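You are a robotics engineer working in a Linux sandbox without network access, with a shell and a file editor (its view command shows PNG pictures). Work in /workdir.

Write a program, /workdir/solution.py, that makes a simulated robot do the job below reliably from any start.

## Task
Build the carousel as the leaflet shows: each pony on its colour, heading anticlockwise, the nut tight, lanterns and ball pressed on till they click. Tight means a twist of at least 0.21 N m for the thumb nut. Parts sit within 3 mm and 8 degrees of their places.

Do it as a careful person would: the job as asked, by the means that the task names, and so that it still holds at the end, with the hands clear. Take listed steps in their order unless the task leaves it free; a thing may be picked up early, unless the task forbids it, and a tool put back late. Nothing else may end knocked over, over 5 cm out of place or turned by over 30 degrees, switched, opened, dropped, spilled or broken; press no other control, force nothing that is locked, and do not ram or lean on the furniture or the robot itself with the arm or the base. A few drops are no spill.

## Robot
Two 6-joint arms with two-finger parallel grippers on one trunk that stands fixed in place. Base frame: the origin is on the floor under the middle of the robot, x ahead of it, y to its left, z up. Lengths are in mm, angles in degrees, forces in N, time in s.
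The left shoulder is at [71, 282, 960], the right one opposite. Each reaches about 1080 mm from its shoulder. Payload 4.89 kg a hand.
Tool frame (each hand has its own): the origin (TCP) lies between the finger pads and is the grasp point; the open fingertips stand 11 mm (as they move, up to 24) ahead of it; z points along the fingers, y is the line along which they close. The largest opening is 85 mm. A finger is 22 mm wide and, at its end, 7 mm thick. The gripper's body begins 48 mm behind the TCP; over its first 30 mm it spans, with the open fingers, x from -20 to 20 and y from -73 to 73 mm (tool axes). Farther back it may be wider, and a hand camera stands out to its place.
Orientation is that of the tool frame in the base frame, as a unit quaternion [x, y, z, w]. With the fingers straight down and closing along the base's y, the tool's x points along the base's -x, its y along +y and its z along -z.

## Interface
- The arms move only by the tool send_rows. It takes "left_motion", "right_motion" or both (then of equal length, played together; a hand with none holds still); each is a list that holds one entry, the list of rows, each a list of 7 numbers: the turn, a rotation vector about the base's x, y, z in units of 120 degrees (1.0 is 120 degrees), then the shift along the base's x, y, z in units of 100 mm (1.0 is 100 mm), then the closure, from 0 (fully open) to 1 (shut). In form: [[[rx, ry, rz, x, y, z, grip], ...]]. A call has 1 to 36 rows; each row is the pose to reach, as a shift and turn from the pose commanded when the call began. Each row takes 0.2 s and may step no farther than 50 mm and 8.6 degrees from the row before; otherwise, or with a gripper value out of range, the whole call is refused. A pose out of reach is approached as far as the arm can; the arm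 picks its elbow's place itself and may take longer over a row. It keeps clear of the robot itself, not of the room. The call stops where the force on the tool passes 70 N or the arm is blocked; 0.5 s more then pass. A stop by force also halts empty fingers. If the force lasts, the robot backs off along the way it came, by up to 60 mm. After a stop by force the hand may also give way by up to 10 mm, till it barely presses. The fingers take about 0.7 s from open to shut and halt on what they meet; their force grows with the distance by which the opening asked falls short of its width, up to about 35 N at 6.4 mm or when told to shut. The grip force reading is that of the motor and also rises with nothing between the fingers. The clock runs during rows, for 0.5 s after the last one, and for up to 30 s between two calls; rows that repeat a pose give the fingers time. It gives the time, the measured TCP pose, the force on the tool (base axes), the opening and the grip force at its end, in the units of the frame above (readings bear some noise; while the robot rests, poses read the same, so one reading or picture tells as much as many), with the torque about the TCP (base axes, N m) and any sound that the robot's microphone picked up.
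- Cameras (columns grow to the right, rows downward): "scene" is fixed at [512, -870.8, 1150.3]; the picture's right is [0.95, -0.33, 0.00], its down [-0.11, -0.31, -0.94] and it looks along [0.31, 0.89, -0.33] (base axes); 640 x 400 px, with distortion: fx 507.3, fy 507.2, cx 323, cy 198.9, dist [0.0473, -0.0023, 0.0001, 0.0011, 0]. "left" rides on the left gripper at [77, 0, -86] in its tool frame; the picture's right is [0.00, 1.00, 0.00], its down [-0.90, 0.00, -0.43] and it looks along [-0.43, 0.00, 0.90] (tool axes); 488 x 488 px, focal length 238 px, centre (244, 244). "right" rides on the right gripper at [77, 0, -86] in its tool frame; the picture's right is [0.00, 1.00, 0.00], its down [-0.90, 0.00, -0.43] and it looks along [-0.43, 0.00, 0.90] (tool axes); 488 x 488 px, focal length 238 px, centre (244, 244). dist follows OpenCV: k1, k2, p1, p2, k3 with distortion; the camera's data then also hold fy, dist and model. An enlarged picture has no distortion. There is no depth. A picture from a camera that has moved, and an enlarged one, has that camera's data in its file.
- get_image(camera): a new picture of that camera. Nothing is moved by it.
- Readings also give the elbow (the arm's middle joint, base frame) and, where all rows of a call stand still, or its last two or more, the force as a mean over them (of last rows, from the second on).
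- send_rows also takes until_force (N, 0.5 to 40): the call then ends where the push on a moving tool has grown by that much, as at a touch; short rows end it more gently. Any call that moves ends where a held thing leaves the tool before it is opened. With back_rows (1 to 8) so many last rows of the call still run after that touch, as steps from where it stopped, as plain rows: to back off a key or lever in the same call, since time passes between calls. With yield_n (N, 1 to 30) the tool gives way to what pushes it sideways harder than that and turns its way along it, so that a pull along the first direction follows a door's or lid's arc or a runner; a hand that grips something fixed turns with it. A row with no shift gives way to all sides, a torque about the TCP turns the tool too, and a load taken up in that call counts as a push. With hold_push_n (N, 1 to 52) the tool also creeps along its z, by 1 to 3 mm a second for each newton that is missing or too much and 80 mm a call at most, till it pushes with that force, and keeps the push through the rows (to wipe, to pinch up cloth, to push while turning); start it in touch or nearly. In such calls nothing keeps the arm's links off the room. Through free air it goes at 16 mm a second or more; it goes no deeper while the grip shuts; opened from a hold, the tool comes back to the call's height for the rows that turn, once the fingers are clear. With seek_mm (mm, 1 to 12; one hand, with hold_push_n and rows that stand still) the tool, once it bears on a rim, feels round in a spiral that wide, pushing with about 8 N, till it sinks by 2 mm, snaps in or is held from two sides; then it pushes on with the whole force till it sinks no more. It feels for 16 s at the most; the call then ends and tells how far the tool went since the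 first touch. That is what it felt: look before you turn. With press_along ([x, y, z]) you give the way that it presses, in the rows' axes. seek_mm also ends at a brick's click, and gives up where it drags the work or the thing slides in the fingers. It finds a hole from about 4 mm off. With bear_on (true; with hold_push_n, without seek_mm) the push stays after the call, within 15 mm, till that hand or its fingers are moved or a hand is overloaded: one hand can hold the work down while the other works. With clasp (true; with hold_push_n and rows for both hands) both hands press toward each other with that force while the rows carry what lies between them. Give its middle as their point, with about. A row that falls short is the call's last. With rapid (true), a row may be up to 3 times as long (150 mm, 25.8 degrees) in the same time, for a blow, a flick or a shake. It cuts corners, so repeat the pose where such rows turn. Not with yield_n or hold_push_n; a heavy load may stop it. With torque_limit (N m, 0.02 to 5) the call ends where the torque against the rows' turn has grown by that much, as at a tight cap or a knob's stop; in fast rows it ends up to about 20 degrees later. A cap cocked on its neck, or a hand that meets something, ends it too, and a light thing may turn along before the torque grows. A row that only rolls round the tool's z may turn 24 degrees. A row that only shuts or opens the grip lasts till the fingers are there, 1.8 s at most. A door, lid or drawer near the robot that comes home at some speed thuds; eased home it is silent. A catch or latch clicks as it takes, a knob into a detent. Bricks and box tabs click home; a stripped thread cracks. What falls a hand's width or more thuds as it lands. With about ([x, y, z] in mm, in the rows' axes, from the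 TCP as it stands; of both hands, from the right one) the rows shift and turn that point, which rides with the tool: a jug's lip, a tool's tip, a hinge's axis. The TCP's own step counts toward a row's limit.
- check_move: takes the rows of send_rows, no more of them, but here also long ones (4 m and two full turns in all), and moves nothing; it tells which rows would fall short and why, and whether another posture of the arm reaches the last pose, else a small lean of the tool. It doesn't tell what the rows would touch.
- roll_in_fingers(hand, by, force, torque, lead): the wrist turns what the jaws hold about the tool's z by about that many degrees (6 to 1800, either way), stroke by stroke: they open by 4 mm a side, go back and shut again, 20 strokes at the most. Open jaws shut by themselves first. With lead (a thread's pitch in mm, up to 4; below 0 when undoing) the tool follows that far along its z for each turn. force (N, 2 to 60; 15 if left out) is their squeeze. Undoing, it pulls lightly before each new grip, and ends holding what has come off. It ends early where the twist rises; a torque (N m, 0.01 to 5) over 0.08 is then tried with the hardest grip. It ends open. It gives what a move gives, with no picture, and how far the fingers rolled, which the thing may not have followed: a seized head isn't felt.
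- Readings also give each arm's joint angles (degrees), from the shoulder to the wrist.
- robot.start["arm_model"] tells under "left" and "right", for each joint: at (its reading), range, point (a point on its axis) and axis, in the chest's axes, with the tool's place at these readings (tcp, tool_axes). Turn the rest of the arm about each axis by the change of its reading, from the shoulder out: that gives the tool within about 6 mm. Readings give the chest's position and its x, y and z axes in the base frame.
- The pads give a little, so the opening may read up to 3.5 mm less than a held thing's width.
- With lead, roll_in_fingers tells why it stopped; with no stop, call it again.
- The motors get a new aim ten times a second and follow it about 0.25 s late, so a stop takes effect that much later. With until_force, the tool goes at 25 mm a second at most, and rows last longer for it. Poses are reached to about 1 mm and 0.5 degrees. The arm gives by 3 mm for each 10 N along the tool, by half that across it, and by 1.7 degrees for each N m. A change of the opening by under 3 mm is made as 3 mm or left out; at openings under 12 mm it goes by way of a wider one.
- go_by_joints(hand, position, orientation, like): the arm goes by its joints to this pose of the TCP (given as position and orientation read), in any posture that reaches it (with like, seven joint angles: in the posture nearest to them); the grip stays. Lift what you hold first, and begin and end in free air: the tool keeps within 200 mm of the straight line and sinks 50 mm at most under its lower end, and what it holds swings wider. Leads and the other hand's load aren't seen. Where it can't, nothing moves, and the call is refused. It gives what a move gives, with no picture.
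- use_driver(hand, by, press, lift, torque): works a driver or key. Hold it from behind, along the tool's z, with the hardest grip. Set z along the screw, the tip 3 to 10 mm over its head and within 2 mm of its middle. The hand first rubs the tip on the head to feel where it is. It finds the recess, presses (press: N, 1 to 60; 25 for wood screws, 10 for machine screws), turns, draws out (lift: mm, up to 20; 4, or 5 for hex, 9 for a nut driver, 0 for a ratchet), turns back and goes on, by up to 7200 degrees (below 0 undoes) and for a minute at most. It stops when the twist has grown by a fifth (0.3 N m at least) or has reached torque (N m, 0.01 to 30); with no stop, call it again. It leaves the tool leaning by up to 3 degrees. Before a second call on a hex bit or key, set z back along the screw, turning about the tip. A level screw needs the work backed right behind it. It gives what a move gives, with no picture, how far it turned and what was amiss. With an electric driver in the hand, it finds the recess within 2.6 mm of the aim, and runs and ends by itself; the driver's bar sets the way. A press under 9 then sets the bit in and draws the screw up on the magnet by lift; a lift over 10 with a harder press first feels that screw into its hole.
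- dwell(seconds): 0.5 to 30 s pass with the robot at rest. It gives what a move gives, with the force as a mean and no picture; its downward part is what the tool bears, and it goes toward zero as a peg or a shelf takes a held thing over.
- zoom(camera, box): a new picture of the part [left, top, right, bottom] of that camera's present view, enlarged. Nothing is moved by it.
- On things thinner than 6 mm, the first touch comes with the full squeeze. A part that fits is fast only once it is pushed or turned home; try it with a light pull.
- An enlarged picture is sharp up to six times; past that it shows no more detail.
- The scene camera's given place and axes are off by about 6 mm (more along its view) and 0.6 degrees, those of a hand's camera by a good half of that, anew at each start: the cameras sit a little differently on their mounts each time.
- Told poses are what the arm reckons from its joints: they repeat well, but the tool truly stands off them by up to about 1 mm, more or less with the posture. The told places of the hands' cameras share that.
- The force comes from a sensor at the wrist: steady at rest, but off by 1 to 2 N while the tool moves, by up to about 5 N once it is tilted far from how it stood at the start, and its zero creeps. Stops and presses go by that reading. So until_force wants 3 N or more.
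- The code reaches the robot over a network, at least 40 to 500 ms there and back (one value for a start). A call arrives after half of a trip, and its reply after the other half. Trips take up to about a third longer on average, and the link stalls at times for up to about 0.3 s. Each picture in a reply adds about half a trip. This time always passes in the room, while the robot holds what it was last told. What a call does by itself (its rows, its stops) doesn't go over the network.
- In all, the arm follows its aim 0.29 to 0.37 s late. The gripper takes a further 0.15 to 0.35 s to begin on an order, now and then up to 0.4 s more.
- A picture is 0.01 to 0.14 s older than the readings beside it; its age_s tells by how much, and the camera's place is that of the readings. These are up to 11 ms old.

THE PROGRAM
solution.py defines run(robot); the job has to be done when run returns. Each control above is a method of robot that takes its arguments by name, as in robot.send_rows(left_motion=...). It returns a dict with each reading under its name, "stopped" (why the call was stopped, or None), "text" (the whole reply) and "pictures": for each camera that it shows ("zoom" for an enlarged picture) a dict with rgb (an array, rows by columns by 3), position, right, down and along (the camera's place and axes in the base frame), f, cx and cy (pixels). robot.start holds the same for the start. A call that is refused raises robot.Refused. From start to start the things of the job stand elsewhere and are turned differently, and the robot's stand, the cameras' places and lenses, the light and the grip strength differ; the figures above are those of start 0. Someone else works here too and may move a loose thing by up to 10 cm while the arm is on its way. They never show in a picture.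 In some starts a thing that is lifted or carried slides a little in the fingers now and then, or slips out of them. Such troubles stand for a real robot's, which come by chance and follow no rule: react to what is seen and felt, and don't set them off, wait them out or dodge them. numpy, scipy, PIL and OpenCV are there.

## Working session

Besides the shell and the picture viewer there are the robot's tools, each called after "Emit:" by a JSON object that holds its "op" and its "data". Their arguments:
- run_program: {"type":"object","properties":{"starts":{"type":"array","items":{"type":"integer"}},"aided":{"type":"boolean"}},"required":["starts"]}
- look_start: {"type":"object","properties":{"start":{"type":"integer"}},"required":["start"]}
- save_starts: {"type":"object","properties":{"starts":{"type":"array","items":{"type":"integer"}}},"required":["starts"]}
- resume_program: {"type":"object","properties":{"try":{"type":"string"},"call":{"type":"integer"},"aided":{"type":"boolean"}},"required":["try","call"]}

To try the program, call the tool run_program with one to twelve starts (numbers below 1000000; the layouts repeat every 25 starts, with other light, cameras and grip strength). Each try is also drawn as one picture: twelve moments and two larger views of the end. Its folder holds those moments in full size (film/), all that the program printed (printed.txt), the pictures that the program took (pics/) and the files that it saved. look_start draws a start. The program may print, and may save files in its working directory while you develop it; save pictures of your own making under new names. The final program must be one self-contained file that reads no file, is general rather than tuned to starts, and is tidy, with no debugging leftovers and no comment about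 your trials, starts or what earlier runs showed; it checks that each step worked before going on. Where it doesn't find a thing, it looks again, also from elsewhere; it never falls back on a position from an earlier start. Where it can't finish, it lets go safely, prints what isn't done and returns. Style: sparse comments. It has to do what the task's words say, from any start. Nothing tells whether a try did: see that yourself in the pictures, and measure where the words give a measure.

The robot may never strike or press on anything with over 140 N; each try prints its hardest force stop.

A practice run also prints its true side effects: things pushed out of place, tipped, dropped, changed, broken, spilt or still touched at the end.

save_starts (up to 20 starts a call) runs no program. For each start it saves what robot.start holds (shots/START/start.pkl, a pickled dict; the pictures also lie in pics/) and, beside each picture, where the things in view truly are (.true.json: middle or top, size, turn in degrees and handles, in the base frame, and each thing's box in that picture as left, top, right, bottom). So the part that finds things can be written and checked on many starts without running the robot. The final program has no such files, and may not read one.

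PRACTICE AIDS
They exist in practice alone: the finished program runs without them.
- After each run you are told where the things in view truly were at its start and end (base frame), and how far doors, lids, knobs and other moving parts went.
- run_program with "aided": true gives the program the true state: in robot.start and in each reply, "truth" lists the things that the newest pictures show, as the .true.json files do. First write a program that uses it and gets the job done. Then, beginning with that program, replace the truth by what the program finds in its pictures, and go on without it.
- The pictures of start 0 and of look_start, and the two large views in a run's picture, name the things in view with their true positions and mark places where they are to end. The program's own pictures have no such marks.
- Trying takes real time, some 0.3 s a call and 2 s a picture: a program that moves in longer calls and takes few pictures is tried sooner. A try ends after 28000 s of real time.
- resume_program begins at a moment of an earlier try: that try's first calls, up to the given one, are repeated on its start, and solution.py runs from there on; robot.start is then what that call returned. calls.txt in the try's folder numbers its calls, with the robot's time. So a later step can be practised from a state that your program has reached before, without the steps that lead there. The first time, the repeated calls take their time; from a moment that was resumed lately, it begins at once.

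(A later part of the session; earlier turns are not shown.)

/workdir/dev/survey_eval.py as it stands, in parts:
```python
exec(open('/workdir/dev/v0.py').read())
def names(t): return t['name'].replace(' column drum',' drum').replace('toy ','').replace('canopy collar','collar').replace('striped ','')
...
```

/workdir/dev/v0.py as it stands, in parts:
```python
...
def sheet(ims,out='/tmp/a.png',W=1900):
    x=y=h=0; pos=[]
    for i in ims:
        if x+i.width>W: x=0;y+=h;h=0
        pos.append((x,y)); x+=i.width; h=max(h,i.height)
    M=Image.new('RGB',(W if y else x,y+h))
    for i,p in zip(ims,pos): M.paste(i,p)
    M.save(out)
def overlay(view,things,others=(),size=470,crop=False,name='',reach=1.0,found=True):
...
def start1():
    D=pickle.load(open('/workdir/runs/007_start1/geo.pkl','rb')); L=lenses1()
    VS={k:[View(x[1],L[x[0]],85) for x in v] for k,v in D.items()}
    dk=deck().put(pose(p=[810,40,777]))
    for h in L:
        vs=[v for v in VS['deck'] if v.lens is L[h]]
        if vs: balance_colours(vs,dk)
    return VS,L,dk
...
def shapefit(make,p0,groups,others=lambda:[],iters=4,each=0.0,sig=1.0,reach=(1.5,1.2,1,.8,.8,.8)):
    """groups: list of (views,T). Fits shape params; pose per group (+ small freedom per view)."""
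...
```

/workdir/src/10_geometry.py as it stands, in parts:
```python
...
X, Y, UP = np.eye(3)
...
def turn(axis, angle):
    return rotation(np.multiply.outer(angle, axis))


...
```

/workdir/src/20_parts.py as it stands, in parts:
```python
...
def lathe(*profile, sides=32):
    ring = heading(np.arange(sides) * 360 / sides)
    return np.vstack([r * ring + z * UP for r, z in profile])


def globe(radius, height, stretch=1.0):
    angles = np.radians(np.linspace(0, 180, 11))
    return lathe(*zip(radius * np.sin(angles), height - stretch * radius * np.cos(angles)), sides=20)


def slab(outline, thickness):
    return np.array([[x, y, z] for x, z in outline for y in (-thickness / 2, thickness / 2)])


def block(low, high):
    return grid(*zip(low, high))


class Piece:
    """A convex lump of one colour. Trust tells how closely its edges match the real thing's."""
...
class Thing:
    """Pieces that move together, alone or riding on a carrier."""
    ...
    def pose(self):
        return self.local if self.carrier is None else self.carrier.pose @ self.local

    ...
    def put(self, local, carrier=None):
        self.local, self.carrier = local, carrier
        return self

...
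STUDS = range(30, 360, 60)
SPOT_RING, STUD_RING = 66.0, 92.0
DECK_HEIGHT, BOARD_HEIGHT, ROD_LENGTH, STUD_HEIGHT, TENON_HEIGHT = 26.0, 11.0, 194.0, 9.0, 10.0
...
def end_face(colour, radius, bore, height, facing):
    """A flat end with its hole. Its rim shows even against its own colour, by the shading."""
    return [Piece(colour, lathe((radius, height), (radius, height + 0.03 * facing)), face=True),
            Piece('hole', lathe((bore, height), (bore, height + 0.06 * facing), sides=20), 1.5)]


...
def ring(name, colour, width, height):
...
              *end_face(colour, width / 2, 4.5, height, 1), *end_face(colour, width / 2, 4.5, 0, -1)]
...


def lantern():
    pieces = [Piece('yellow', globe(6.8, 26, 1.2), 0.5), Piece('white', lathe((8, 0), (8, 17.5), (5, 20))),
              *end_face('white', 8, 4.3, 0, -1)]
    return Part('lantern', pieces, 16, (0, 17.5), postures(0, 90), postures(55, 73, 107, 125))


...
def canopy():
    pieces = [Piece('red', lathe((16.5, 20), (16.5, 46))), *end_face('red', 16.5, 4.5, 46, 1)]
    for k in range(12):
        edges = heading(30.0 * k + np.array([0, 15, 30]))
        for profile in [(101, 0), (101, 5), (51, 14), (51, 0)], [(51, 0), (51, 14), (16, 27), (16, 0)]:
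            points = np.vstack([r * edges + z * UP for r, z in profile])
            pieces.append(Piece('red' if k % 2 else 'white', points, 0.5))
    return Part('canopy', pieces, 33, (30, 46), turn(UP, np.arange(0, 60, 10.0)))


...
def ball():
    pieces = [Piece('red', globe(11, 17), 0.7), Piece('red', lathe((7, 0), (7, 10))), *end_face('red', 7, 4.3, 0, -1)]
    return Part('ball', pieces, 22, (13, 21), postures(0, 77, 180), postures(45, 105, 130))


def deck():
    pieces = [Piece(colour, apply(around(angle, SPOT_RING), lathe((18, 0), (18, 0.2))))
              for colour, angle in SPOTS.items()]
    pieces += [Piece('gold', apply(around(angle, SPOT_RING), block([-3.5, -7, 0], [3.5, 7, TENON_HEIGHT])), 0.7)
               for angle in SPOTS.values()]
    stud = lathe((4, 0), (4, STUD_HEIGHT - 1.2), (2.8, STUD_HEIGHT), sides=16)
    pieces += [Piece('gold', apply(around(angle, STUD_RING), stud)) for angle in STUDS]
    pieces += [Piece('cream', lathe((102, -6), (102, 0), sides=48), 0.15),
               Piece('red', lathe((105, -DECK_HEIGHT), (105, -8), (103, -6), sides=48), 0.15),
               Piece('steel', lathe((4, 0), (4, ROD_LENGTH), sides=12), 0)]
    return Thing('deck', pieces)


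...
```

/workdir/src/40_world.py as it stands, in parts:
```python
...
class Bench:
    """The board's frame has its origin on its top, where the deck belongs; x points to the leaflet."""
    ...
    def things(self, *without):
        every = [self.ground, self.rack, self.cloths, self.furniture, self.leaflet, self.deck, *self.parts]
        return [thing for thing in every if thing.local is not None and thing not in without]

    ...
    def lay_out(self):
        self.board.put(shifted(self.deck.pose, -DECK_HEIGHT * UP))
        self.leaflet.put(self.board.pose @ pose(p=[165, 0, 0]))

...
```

View /tmp/a.png

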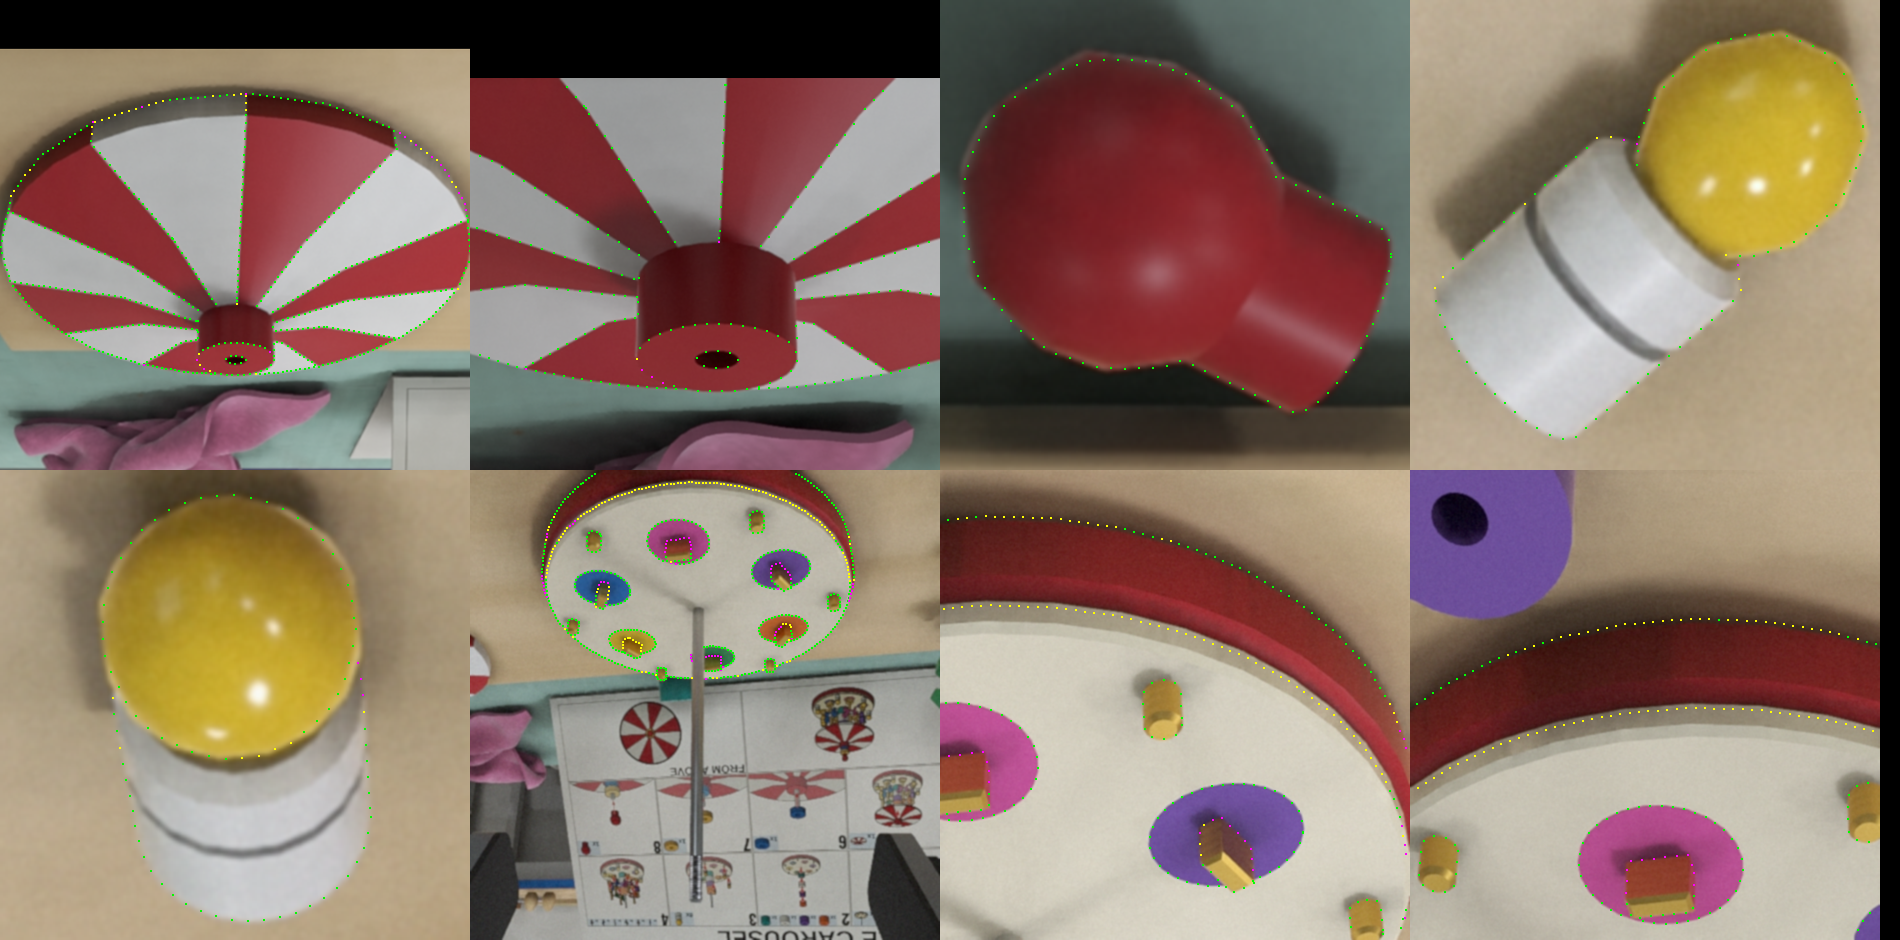

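```bash
cd /workdir && rm -f /tmp/a.png; python3 - <<'E'
s=open('src/20_parts.py').read()
s=s.replace("SPOT_RING, STUD_RING = 66.0, 92.0","SPOT_RING, STUD_RING = 66.4, 91.6")
s=s.replace("globe(6.8, 26, 1.2), 0.5), Piece('white', lathe((8, 0), (8, 17.5), (5, 20)))","globe(7.8, 25.2, 1.14), 0.5), Piece('white', lathe((8, 0), (8, 17), (5.2, 19)))").replace("(0, 17.5), postures","(0, 17), postures")
s=s.replace("[(101, 0), (101, 5), (51, 14), (51, 0)], [(51, 0), (51, 14), (16, 27), (16, 0)]","[(101, 0), (101, 8.8), (51, 15.7), (51, 0)], [(51, 0), (51, 15.7), (16, 28), (16, 0)]")
s=s.replace("end_face('red', 16.5, 4.5, 46, 1)","end_face('red', 16.5, 4.3, 46, 1)").replace("width / 2, 4.5,","width / 2, 4.4,")
s=s.replace("globe(11, 17), 0.7), Piece('red', lathe((7, 0), (7, 10))), *end_face('red', 7,","globe(11, 17.8, 1.06), 0.7), Piece('red', lathe((7.5, 0), (7.5, 10))),\n              *end_face('red', 7.5,").replace("22, (13, 21)","22, (15, 21)")
s=s.replace("lathe((18, 0), (18, 0.2))","lathe((17.9, 0), (17.9, 0.2))").replace("block([-3.5, -7, 0], [3.5, 7, TENON_HEIGHT])), 0.7)","block([-2.9, -6.8, 0], [2.9, 6.8, TENON_HEIGHT])), 0.3)")
s=s.replace("lathe((4, 0), (4, STUD_HEIGHT - 1.2), (2.8, STUD_HEIGHT), sides=16)","lathe((3.9, 0), (3.9, STUD_HEIGHT - 1.1), (2.9, STUD_HEIGHT), sides=16)")
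s=s.replace("lathe((102, -6), (102, 0), sides=48), 0.15)","lathe((102, -7), (102, 0), sides=48), 0.1)").replace("(105, -8), (103, -6), sides=48), 0.15)","(105, -8), (103, -7), sides=48), 0.1)")
open('src/20_parts.py','w').write(s)
E
cat > /tmp/t.py <<'E'
exec(open('/workdir/dev/v0.py').read())
VS,L,dk=start1(); b=Bench(); b.deck=dk; b.lay_out(); b.leaflet.put(None); ims=[]
O=[[(-21, 58), (-15, 61.7), (6, 61.5), (16.5, 54), (12, 45), (-19.5, 45)],
                [(5, 61), (10, 72.5), (17.5, 77.5), (20, 72), (16.5, 54)],
                [(17.5, 77.5), (27, 63), (25.5, 60.5), (18, 63.3), (14, 70)],
                [(20, 42.5), (18, 32.5), (13, 33), (10, 47), (16, 53)],
                [(-11, 45), (-17, 31), (-22, 31.3), (-20, 52)], [(-28, 49), (-25, 48.5), (-20, 56), (-23, 59.5)]]
def mk(t,fx,fy,fz,rp,rk,zk,ts,dx,dz):
    pieces = [Piece('orange', slab(np.array(o)+[dx,dz], t), 0.6) for o in O]
    pieces += [Piece('white', block([-10, -ts, 52], [3.5, ts, 62.2]), 0.3), Piece('gold', block([-fx, -fy, 0], [fx, fy, fz])),
               Piece('gold', lathe((rp, 16), (rp, 94), sides=16)), Piece('gold', globe(rk, zk), 0.5)]
    return Thing('p',pieces)
for p,(u,v) in zip(b.ponies,[(85,195),(20,385),(85,290),(20,290),(85,385),(20,195)]): p.put(pose(turn(UP,-90.),[810+u,40+v,751]))
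vs=VS['pony']+VS['ponyfoot']; o=b.ponies[1]
th,Ts=shapefit(mk,[11,11,7.5,16,4.3,6,98,6,0,0],[(vs,o.pose)],others=lambda:b.things(o),iters=6,each=.4,reach=(2.5,2,1.5,1.2,1,1))
ims+=[overlay(vs[k],[th.put(Ts[0][k])],b.things(o),size=480) for k in range(6)]
ims+=[Image.open(f'runs/008_start1/pics/{k}_zoom.png').resize((470,470)) for k in ('067','079')]
sheet(ims,W=1920)
E
python3 /tmp/t.py
```

```text
p [11.32 11.26  7.14 15.75  4.4   6.35 97.95  6.84  0.42 -0.53] sd [0.09 0.03 0.05 0.1  0.03 0.11 0.23 0.13 0.05 0.09] mad 0.137 663 [(array([829.6, 425.2, 752.4]), array([0., 0., 1.]))]
```

View /tmp/a.png

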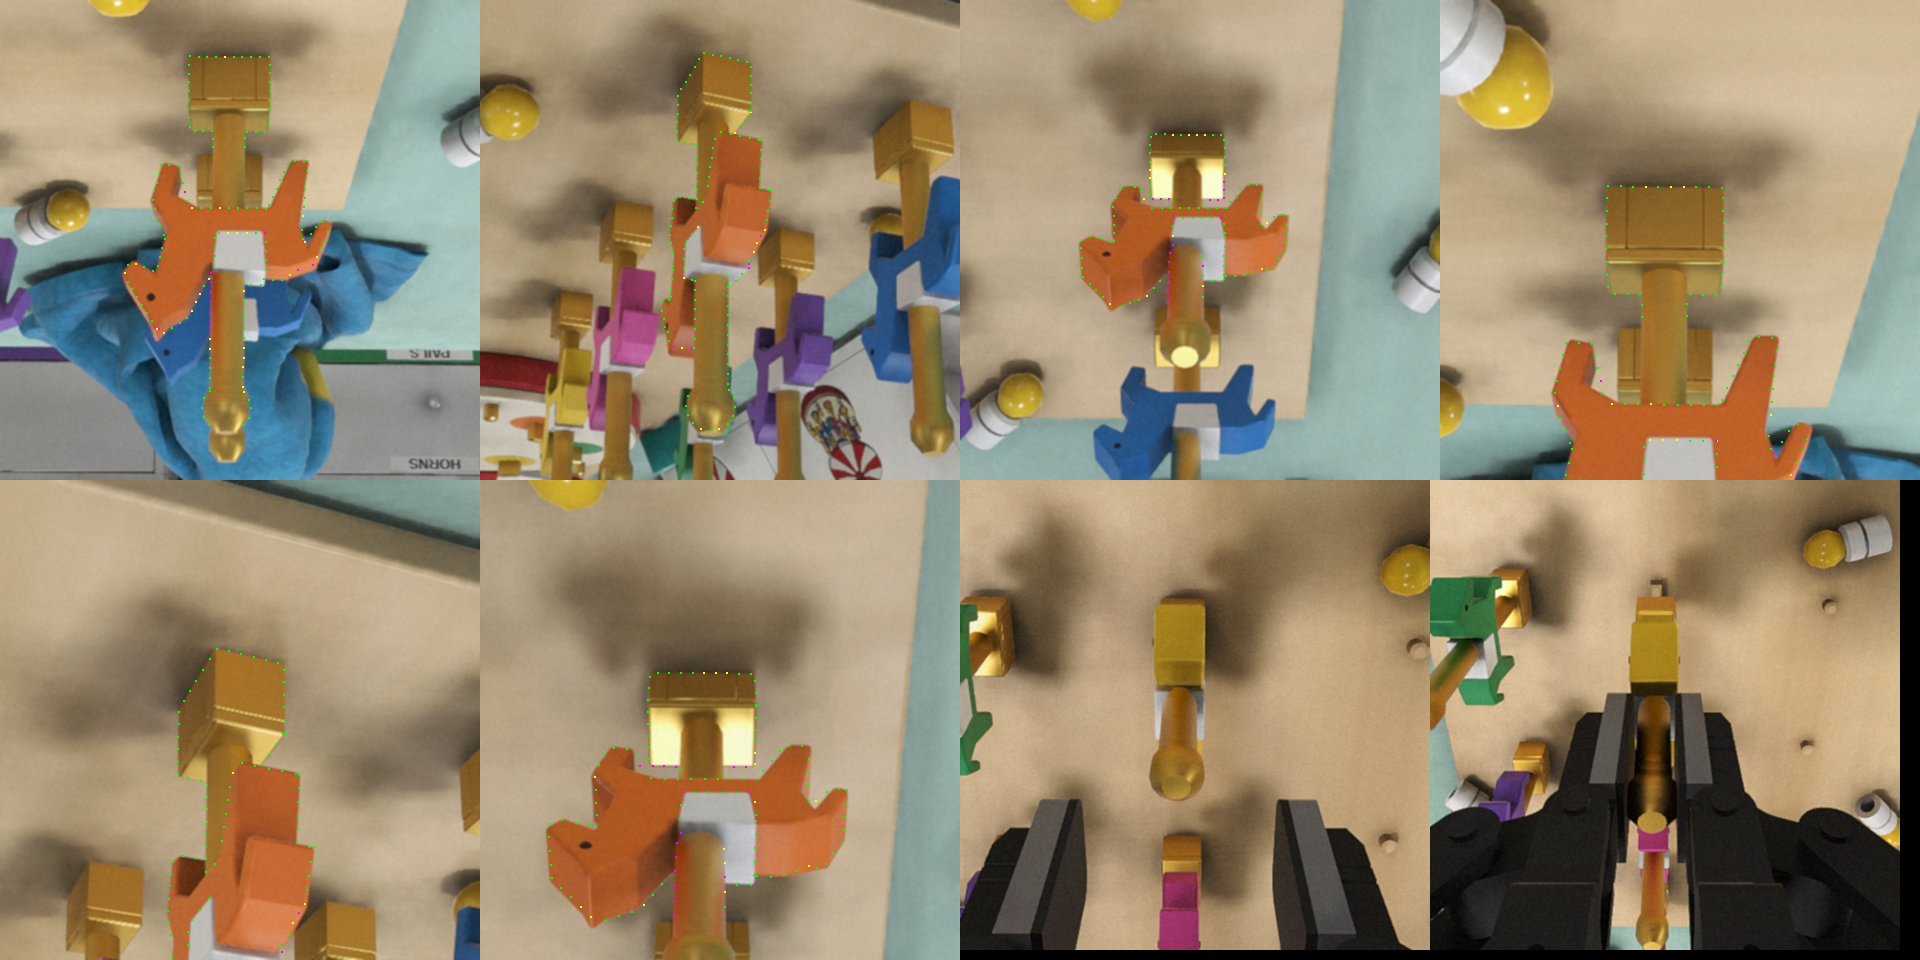

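```bash
cd /workdir; ls; ls src dev runs; wc -l src/*
```

```text
build.sh
dev
pics
runs
shots
solution.py
src
start0
tab.py
tab2.py
dev:
K1.pkl
base0.py
cal.pkl
k0.py
m0.py
mont.py
survey_eval.py
v0.py
world100.pkl
world104.pkl
world105.pkl
world106.pkl
world107.pkl
world109.pkl
world110.pkl
world113.pkl
world116.pkl
world119.pkl
world122.pkl
world124.pkl

runs:
002_start1
004_start1
005_start1
006_start1
007_start1
008_start1
009_start1
010_start100
010_start104
010_start106
010_start109
011_start105
011_start107
011_start110
011_start113
011_start116
011_start119
011_start122
011_start124

src:
10_geometry.py
20_parts.py
30_vision.py
40_world.py
  174 src/10_geometry.py
  193 src/20_parts.py
  299 src/30_vision.py
  114 src/40_world.py
  780 total
```

```bash
cd /workdir; cat src/10_geometry.py src/20_parts.py
```

```text
"""Builds the table carousel: drums, lanterns, ponies, canopy, collar, thumb nut and ball.

Lengths are in mm, angles in degrees. Poses are 4x4 matrices in the base frame.
"""
import heapq
import itertools
from functools import cached_property

import cv2
import numpy as np
from scipy.optimize import least_squares
from scipy.spatial import ConvexHull
from scipy.spatial.transform import Rotation


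# ---------------------------------------------------------------- geometry

X, Y, UP = np.eye(3)
DOWN = np.diag([-1.0, 1.0, -1.0])
norm = np.linalg.norm


def unit(v):
    v = np.asarray(v, float)
    return v / np.maximum(norm(v, axis=-1, keepdims=True), 1e-12)


def rotation(vector):
    vector = np.asarray(vector, float)
    return Rotation.from_rotvec(vector.reshape(-1, 3), degrees=True).as_matrix().reshape(*vector.shape, 3)


def rotvec(R):
    return Rotation.from_matrix(R.reshape(-1, 3, 3)).as_rotvec(degrees=True).reshape(R.shape[:-1])


def turn(axis, angle):
    return rotation(np.multiply.outer(angle, axis))


def angle_between(a, b):
    return np.degrees(np.arctan2(norm(np.cross(a, b), axis=-1), np.sum(a * b, axis=-1)))


def swing(a, b):
    """The shortest turn that takes direction a to direction b."""
    return rotation(unit(np.cross(a, b) + 1e-9 * X) * angle_between(a, b)[..., None])


def heading(angle):
    a = np.radians(angle)
    return np.stack([np.cos(a), np.sin(a), 0 * a], -1)


def azimuth(v):
    return np.degrees(np.arctan2(v[..., 1], v[..., 0]))


def wrap(angle):
    return (angle + 180) % 360 - 180


def pose(R=np.eye(3), p=(0, 0, 0)):
    p = np.asarray(p, float)
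    T = np.zeros(np.broadcast_shapes(R.shape[:-2], p.shape[:-1]) + (4, 4))
    T[..., :3, :3], T[..., :3, 3], T[..., 3, 3] = R, p, 1
    return T


def inverse(T):
    return np.linalg.inv(T)


def apply(T, points):
    return np.asarray(points, float) @ T[:3, :3].T + T[:3, 3]


def shifted(T, offset):
    return pose(T[..., :3, :3], T[..., :3, 3] + offset)


def turned(T, R, about):
    return pose(R, about - R @ about) @ T


def backed(T, distance):
    return shifted(T, -distance * T[..., :3, 2])


def ramp(value, zero, one):
    return np.clip((value - zero) / (one - zero), 0, 1)


def grid(*axes):
    return np.array(list(itertools.product(*axes)), float)


def directions(count):
    k = np.arange(count) + 0.5
    z = 1 - 2 * k / count
    return heading(137.508 * k) * np.sqrt(1 - z * z)[:, None] + z[:, None] * UP


# ---------------------------------------------------------------- the robot's build

CAMERA = pose(np.array([[0, 1, 0], [-0.90252, 0, -0.43065], [-0.43065, 0, 0.90252]]).T, [77, 0, -86])
FOCAL, PIXELS = 237.6, 488
UPPER_ARM, FOREARM, SIDE_STEP, WRIST_LINK, HAND = 425.0, 392.0, 134.0, 100.0, 242.0
OPEN = 85.0


def arm_base(side):
    return np.array([60.0, 420.0 * side, 960.0])


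def solve_arm(T, side):
    """For tool poses: the reach left over (below 0: not possible), the wrist's roll, and the arm's joints."""
    x, y, z, p = (T[..., :3, k] for k in range(4))
    wrist = p - HAND * z
    w = wrist - arm_base(side)
    radius = np.maximum(np.hypot(w[..., 0], w[..., 1]), SIDE_STEP)
    pan = azimuth(w) + side * np.degrees(np.arcsin(SIDE_STEP / radius))
    ahead, across = heading(pan), heading(pan + 90)
    pitch = np.arctan2(-np.sum(z * ahead, -1), -z[..., 2])
    link = ahead * np.cos(pitch)[..., None] - UP * np.sin(pitch)[..., None]
    outer = wrist - WRIST_LINK * link + side * SIDE_STEP * across
    a, b = np.sum((outer - arm_base(side)) * ahead, -1), outer[..., 2] - arm_base(side)[2]
    span = np.hypot(a, b)
    bend = np.arccos(np.clip((span ** 2 - UPPER_ARM ** 2 - FOREARM ** 2) / (2 * UPPER_ARM * FOREARM), -1, 1))
    lift = np.arctan2(a, b) - np.arctan2(FOREARM * np.sin(bend), UPPER_ARM + FOREARM * np.cos(bend))
    elbow = arm_base(side) + UPPER_ARM * (ahead * np.sin(lift)[..., None] + UP * np.cos(lift)[..., None])
    roll = np.degrees(np.arctan2(-np.sum(y * link, -1), -np.sum(x * link, -1)))
    spare = np.minimum.reduce([812 - span, span - 270, 169 - abs(roll), 200 * (0.93 - abs(np.sum(z * across, -1))),
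                               np.degrees(lift + bend - pitch) - 15])
    inner = wrist - WRIST_LINK * link
    return spare, roll, np.stack([wrist, inner, (inner + outer) / 2, outer, 0.75 * outer + 0.25 * elbow], -2)


def tip_reach(width):
    """How far the fingertips stand ahead of the TCP at this opening."""
    return np.sqrt(57.3 ** 2 - (width / 2 - 5.8) ** 2) - 33.2


def hand_spheres(width):
    """The gripper as spheres (x, y, z, radius) in the tool frame."""
    tip, half = tip_reach(width), width / 2
    edge = np.linspace(-11, 11, 7)
    pads = np.vstack([grid(edge, [half, half + 7], [tip], [0]),
                      grid([-11, 11], [half, half + 7], tip - np.array([4, 8, 13, 18, 24, 30, 36]), [0]),
                      grid([-5, 0, 5], [half + 3.5], tip - np.array([5, 11, 17, 23, 29, 35]), [3.5]),
                      grid([-4, 4], [half + 9.5], tip - np.array([10, 16, 22, 28, 34]), [4.5])])
    root, knuckle = np.array([half + 8, tip - 46]), np.array([half + 23, tip - 51])
    hinge = np.array([61, -64 - 0.28 * width])
    links = [root + t * (np.array([13, -84]) - root) for t in (0.2, 0.4, 0.6, 0.8)]
    links = [[x, *yz, 10] for yz in links for x in (-11, 0, 11)]
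    links += [[x, *yz, 9.5] for yz in (root, (root + knuckle) / 2, knuckle) for x in (-6, 6)]
    links += [[x, *(knuckle + t * (hinge - knuckle)), 9] for t in (0.25, 0.5, 0.75, 1) for x in (-4, 4)]
    side = np.vstack([pads, links, grid([-8, 8], [12], [-60, -72], [13]), grid([-6, 6], [27, 42], [-82], [15]),
                      grid([-24, 24], [18], [-95], [15]), grid([-48], [8], [-86, -98, -110], [13]),
                      grid([72, 86], [9], [-88, -102], [13]), grid([45, 58], [6], [-106], [11]),
                      grid([-22, 0, 22], [26], [-114], [12])])
    middle = [[0, 0, -122, 40], [0, 0, -145, 41], [0, 0, -170, 42], [0, 0, -200, 46]]
    return np.vstack([side, side * [1, -1, 1, 1], middle])


def hand_boxes(width):
    """Boxes (low corner, high corner) of the gripper that stand in its own camera's view."""
    tip, half = tip_reach(width), width / 2
    one = np.array([[[-11.3, half + 0.3, tip - 38], [11.3, half + 7.5, tip + 0.4]],
                    [[-9, half + 6, tip - 45], [9, half + 14, tip - 5]],
                    [[-15, half, tip - 60], [15, half + 33, tip - 37]],
                    [[-20, min(half, 22), -75], [20, 70, tip - 52]],
                    [[-20, 0, -90], [20, 40, -47]]])
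    return np.vstack([one, np.sort(one * [1, -1, 1], axis=1)])
# ---------------------------------------------------------------- solids

def lathe(*profile, sides=32):
    ring = heading(np.arange(sides) * 360 / sides)
    return np.vstack([r * ring + z * UP for r, z in profile])


def globe(radius, height, stretch=1.0):
    angles = np.radians(np.linspace(0, 180, 11))
    return lathe(*zip(radius * np.sin(angles), height - stretch * radius * np.cos(angles)), sides=20)


def slab(outline, thickness):
    return np.array([[x, y, z] for x, z in outline for y in (-thickness / 2, thickness / 2)])


def block(low, high):
    return grid(*zip(low, high))


class Piece:
    """A convex lump of one colour. Trust tells how closely its edges match the real thing's."""

    def __init__(self, colour, points, trust=1.0, face=False):
        self.colour, self.points, self.trust, self.face = colour, points, trust, face
        faces = np.unique(ConvexHull(points).equations[:, :3].round(4), axis=0)
        self.normals = unit(np.vstack([faces, directions(40)]))
        self.offsets = (points @ self.normals.T).max(0)
        self.centre = (points.min(0) + points.max(0)) / 2
        self.radius = norm(points - self.centre, axis=1).max()

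    def distance(self, points):
        return (points @ self.normals.T - self.offsets).max(-1)

    def entry(self, origin, rays):
        slope = rays @ self.normals.T
        t = (self.offsets - self.normals @ origin) / np.where(slope == 0, 1e-12, slope)
        first, last = np.where(slope < 0, t, 0).max(1), np.where(slope < 0, np.inf, t).min(1)
        return np.where(first < last, first, np.inf)


class Thing:
    """Pieces that move together, alone or riding on a carrier."""

    def __init__(self, name, pieces):
        self.name, self.pieces = name, pieces
        self.points = np.vstack([piece.points for piece in pieces])
        self.centre = (self.points.min(0) + self.points.max(0)) / 2
        self.radius = norm(self.points - self.centre, axis=1).max()
        self.carrier, self.local = None, None

    @property
    def pose(self):
        return self.local if self.carrier is None else self.carrier.pose @ self.local

    @property
    def middle(self):
        return apply(self.pose, self.centre)

    def put(self, local, carrier=None):
        self.local, self.carrier = local, carrier
        return self

    def gaps(self, centres, radii, beyond):
        """The room between spheres and this thing; it is not worked out where it exceeds `beyond`."""
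        T = self.pose
        gaps = np.full(len(centres), float(beyond))
        near = np.flatnonzero(norm(centres - self.middle, axis=1) - radii < self.radius + beyond)
        local = (centres[near] - T[:3, 3]) @ T[:3, :3]
        for piece in self.pieces if len(near) else []:
            close = norm(local - piece.centre, axis=1) - radii[near] < piece.radius + beyond
            index = near[close]
            gaps[index] = np.minimum(gaps[index], piece.distance(local[close]) - radii[index])
        return gaps


def cast(origin, rays, things):
    """How far each ray goes, and the piece that it ends on."""
    depth, struck = np.full(len(rays), np.inf), np.full(len(rays), None)

    def passing(centre, radius, aims):
        return centre @ centre - np.maximum(aims @ centre, 0) ** 2 < radius ** 2

    for thing in things:
        T = thing.pose
        near = np.flatnonzero(passing(thing.middle - origin, thing.radius, rays))
        start, aims = (origin - T[:3, 3]) @ T[:3, :3], rays[near] @ T[:3, :3]
        for piece in thing.pieces if len(near) else []:
            close = passing(piece.centre - start, piece.radius, aims)
            t, index = piece.entry(start, aims[close]), near[close]
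            first = t < depth[index]
            depth[index[first]], struck[index[first]] = t[first], piece
    return depth, struck


# ---------------------------------------------------------------- the kit, as the leaflet shows it

DRUMS = ['teal', 'white', 'purple', 'orange']
SPOTS = {'green': 0, 'orange': 60, 'purple': 120, 'pink': 180, 'blue': 240, 'yellow': 300}
STUDS = range(30, 360, 60)
SPOT_RING, STUD_RING = 66.4, 91.6
DECK_HEIGHT, BOARD_HEIGHT, ROD_LENGTH, STUD_HEIGHT, TENON_HEIGHT = 26.0, 11.0, 194.0, 9.0, 10.0


def around(angle, radius):
    return pose(turn(UP, angle), radius * heading(angle))


def end_face(colour, radius, bore, height, facing):
    """A flat end with its hole. Its rim shows even against its own colour, by the shading."""
    return [Piece(colour, lathe((radius, height), (radius, height + 0.03 * facing)), face=True),
            Piece('hole', lathe((bore, height), (bore, height + 0.06 * facing), sides=20), 1.5)]


def postures(*tilts):
    """A round part's orientations with its axis at these angles from upright."""
    return np.vstack([turn(UP, np.arange(0, 360, 15.0 if tilt % 180 else 360)) @ turn(Y, tilt) for tilt in tilts])


class Part(Thing):
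    """A loose part. It is known by the colour of its first piece, and gripped `width` wide in the heights `band`."""

    def __init__(self, name, pieces, width, band, rests, leans=(), reversible=False, keyed=False):
        super().__init__(name, pieces)
        self.width, self.band, self.rests, self.leans = width, band, rests, leans
        self.reversible, self.keyed = reversible, keyed
        self.height = self.points[:, 2].max()


def ring(name, colour, width, height):
    pieces = [Piece(colour, lathe((width / 2, 0), (width / 2, height)), 0.5),
              *end_face(colour, width / 2, 4.4, height, 1), *end_face(colour, width / 2, 4.4, 0, -1)]
    return Part(name, pieces, width, (0, height), postures(0, 90), postures(25, 45), reversible=True)


def lantern():
    pieces = [Piece('yellow', globe(7.8, 25.2, 1.14), 0.5), Piece('white', lathe((8, 0), (8, 17), (5.2, 19))),
              *end_face('white', 8, 4.3, 0, -1)]
    return Part('lantern', pieces, 16, (0, 17), postures(0, 90), postures(55, 73, 107, 125))


def pony(colour):
    outlines = [[(-21, 58), (-15, 61.7), (6, 61.5), (16.5, 54), (12, 45), (-19.5, 45)],
                [(5, 61), (10, 72.5), (17.5, 77.5), (20, 72), (16.5, 54)],
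                [(17.5, 77.5), (27, 63), (25.5, 60.5), (18, 63.3), (14, 70)],
                [(20, 42.5), (18, 32.5), (13, 33), (10, 47), (16, 53)],
                [(-11, 45), (-17, 31), (-22, 31.3), (-20, 52)], [(-28, 49), (-25, 48.5), (-20, 56), (-23, 59.5)]]
    pieces = [Piece(colour, slab(outline, 11), 0.6) for outline in outlines]
    pieces += [Piece('white', block([-10, -6, 52], [3.5, 6, 62.2]), 0.3),
               Piece('gold', block([-11, -7.5, 0], [11, 7.5, 16])),
               Piece('gold', lathe((4.3, 16), (4.3, 94), sides=16)), Piece('gold', globe(6, 98), 0.5)]
    yaws = turn(UP, np.arange(0, 360, 15.0))
    rests = np.vstack([yaws, yaws @ turn(X, 90), yaws @ turn(X, -90)])
    return Part(colour + ' pony', pieces, 12, (95, 101), rests, keyed=True)


def canopy():
    pieces = [Piece('red', lathe((16.5, 20), (16.5, 46))), *end_face('red', 16.5, 4.3, 46, 1)]
    for k in range(12):
        edges = heading(30.0 * k + np.array([0, 15, 30]))
        for profile in [(101, 0), (101, 8.8), (51, 15.7), (51, 0)], [(51, 0), (51, 15.7), (16, 28), (16, 0)]:
            points = np.vstack([r * edges + z * UP for r, z in profile])
            pieces.append(Piece('red' if k % 2 else 'white', points, 0.5))
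    return Part('canopy', pieces, 33, (30, 46), turn(UP, np.arange(0, 60, 10.0)))


def nut():
    pieces = [Piece('gold', lathe((14.8, 3), (14.8, 14)), 0.5), Piece('gold', lathe((8, 0), (8, 3)), 0.5),
              *end_face('gold', 14.8, 4.3, 14, 1), *end_face('gold', 8, 4.3, 0, -1)]
    return Part('nut', pieces, 30, (3, 14), postures(0, 90, 180), postures(20, 40, 145))


def ball():
    pieces = [Piece('red', globe(11, 17.8, 1.06), 0.7), Piece('red', lathe((7.5, 0), (7.5, 10))),
              *end_face('red', 7.5, 4.3, 0, -1)]
    return Part('ball', pieces, 22, (15, 21), postures(0, 77, 180), postures(45, 105, 130))


def deck():
    pieces = [Piece(colour, apply(around(angle, SPOT_RING), lathe((17.9, 0), (17.9, 0.2))))
              for colour, angle in SPOTS.items()]
    pieces += [Piece('gold', apply(around(angle, SPOT_RING), block([-2.9, -6.8, 0], [2.9, 6.8, TENON_HEIGHT])), 0.3)
               for angle in SPOTS.values()]
    stud = lathe((3.9, 0), (3.9, STUD_HEIGHT - 1.1), (2.9, STUD_HEIGHT), sides=16)
    pieces += [Piece('gold', apply(around(angle, STUD_RING), stud)) for angle in STUDS]
    pieces += [Piece('cream', lathe((102, -7), (102, 0), sides=48), 0.1),
               Piece('red', lathe((105, -DECK_HEIGHT), (105, -8), (103, -7), sides=48), 0.1),
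               Piece('steel', lathe((4, 0), (4, ROD_LENGTH), sides=12), 0)]
    return Thing('deck', pieces)


def gripper(width):
    return Thing('gripper', [Piece('black', block(*box), 0) for box in hand_boxes(width)])
```

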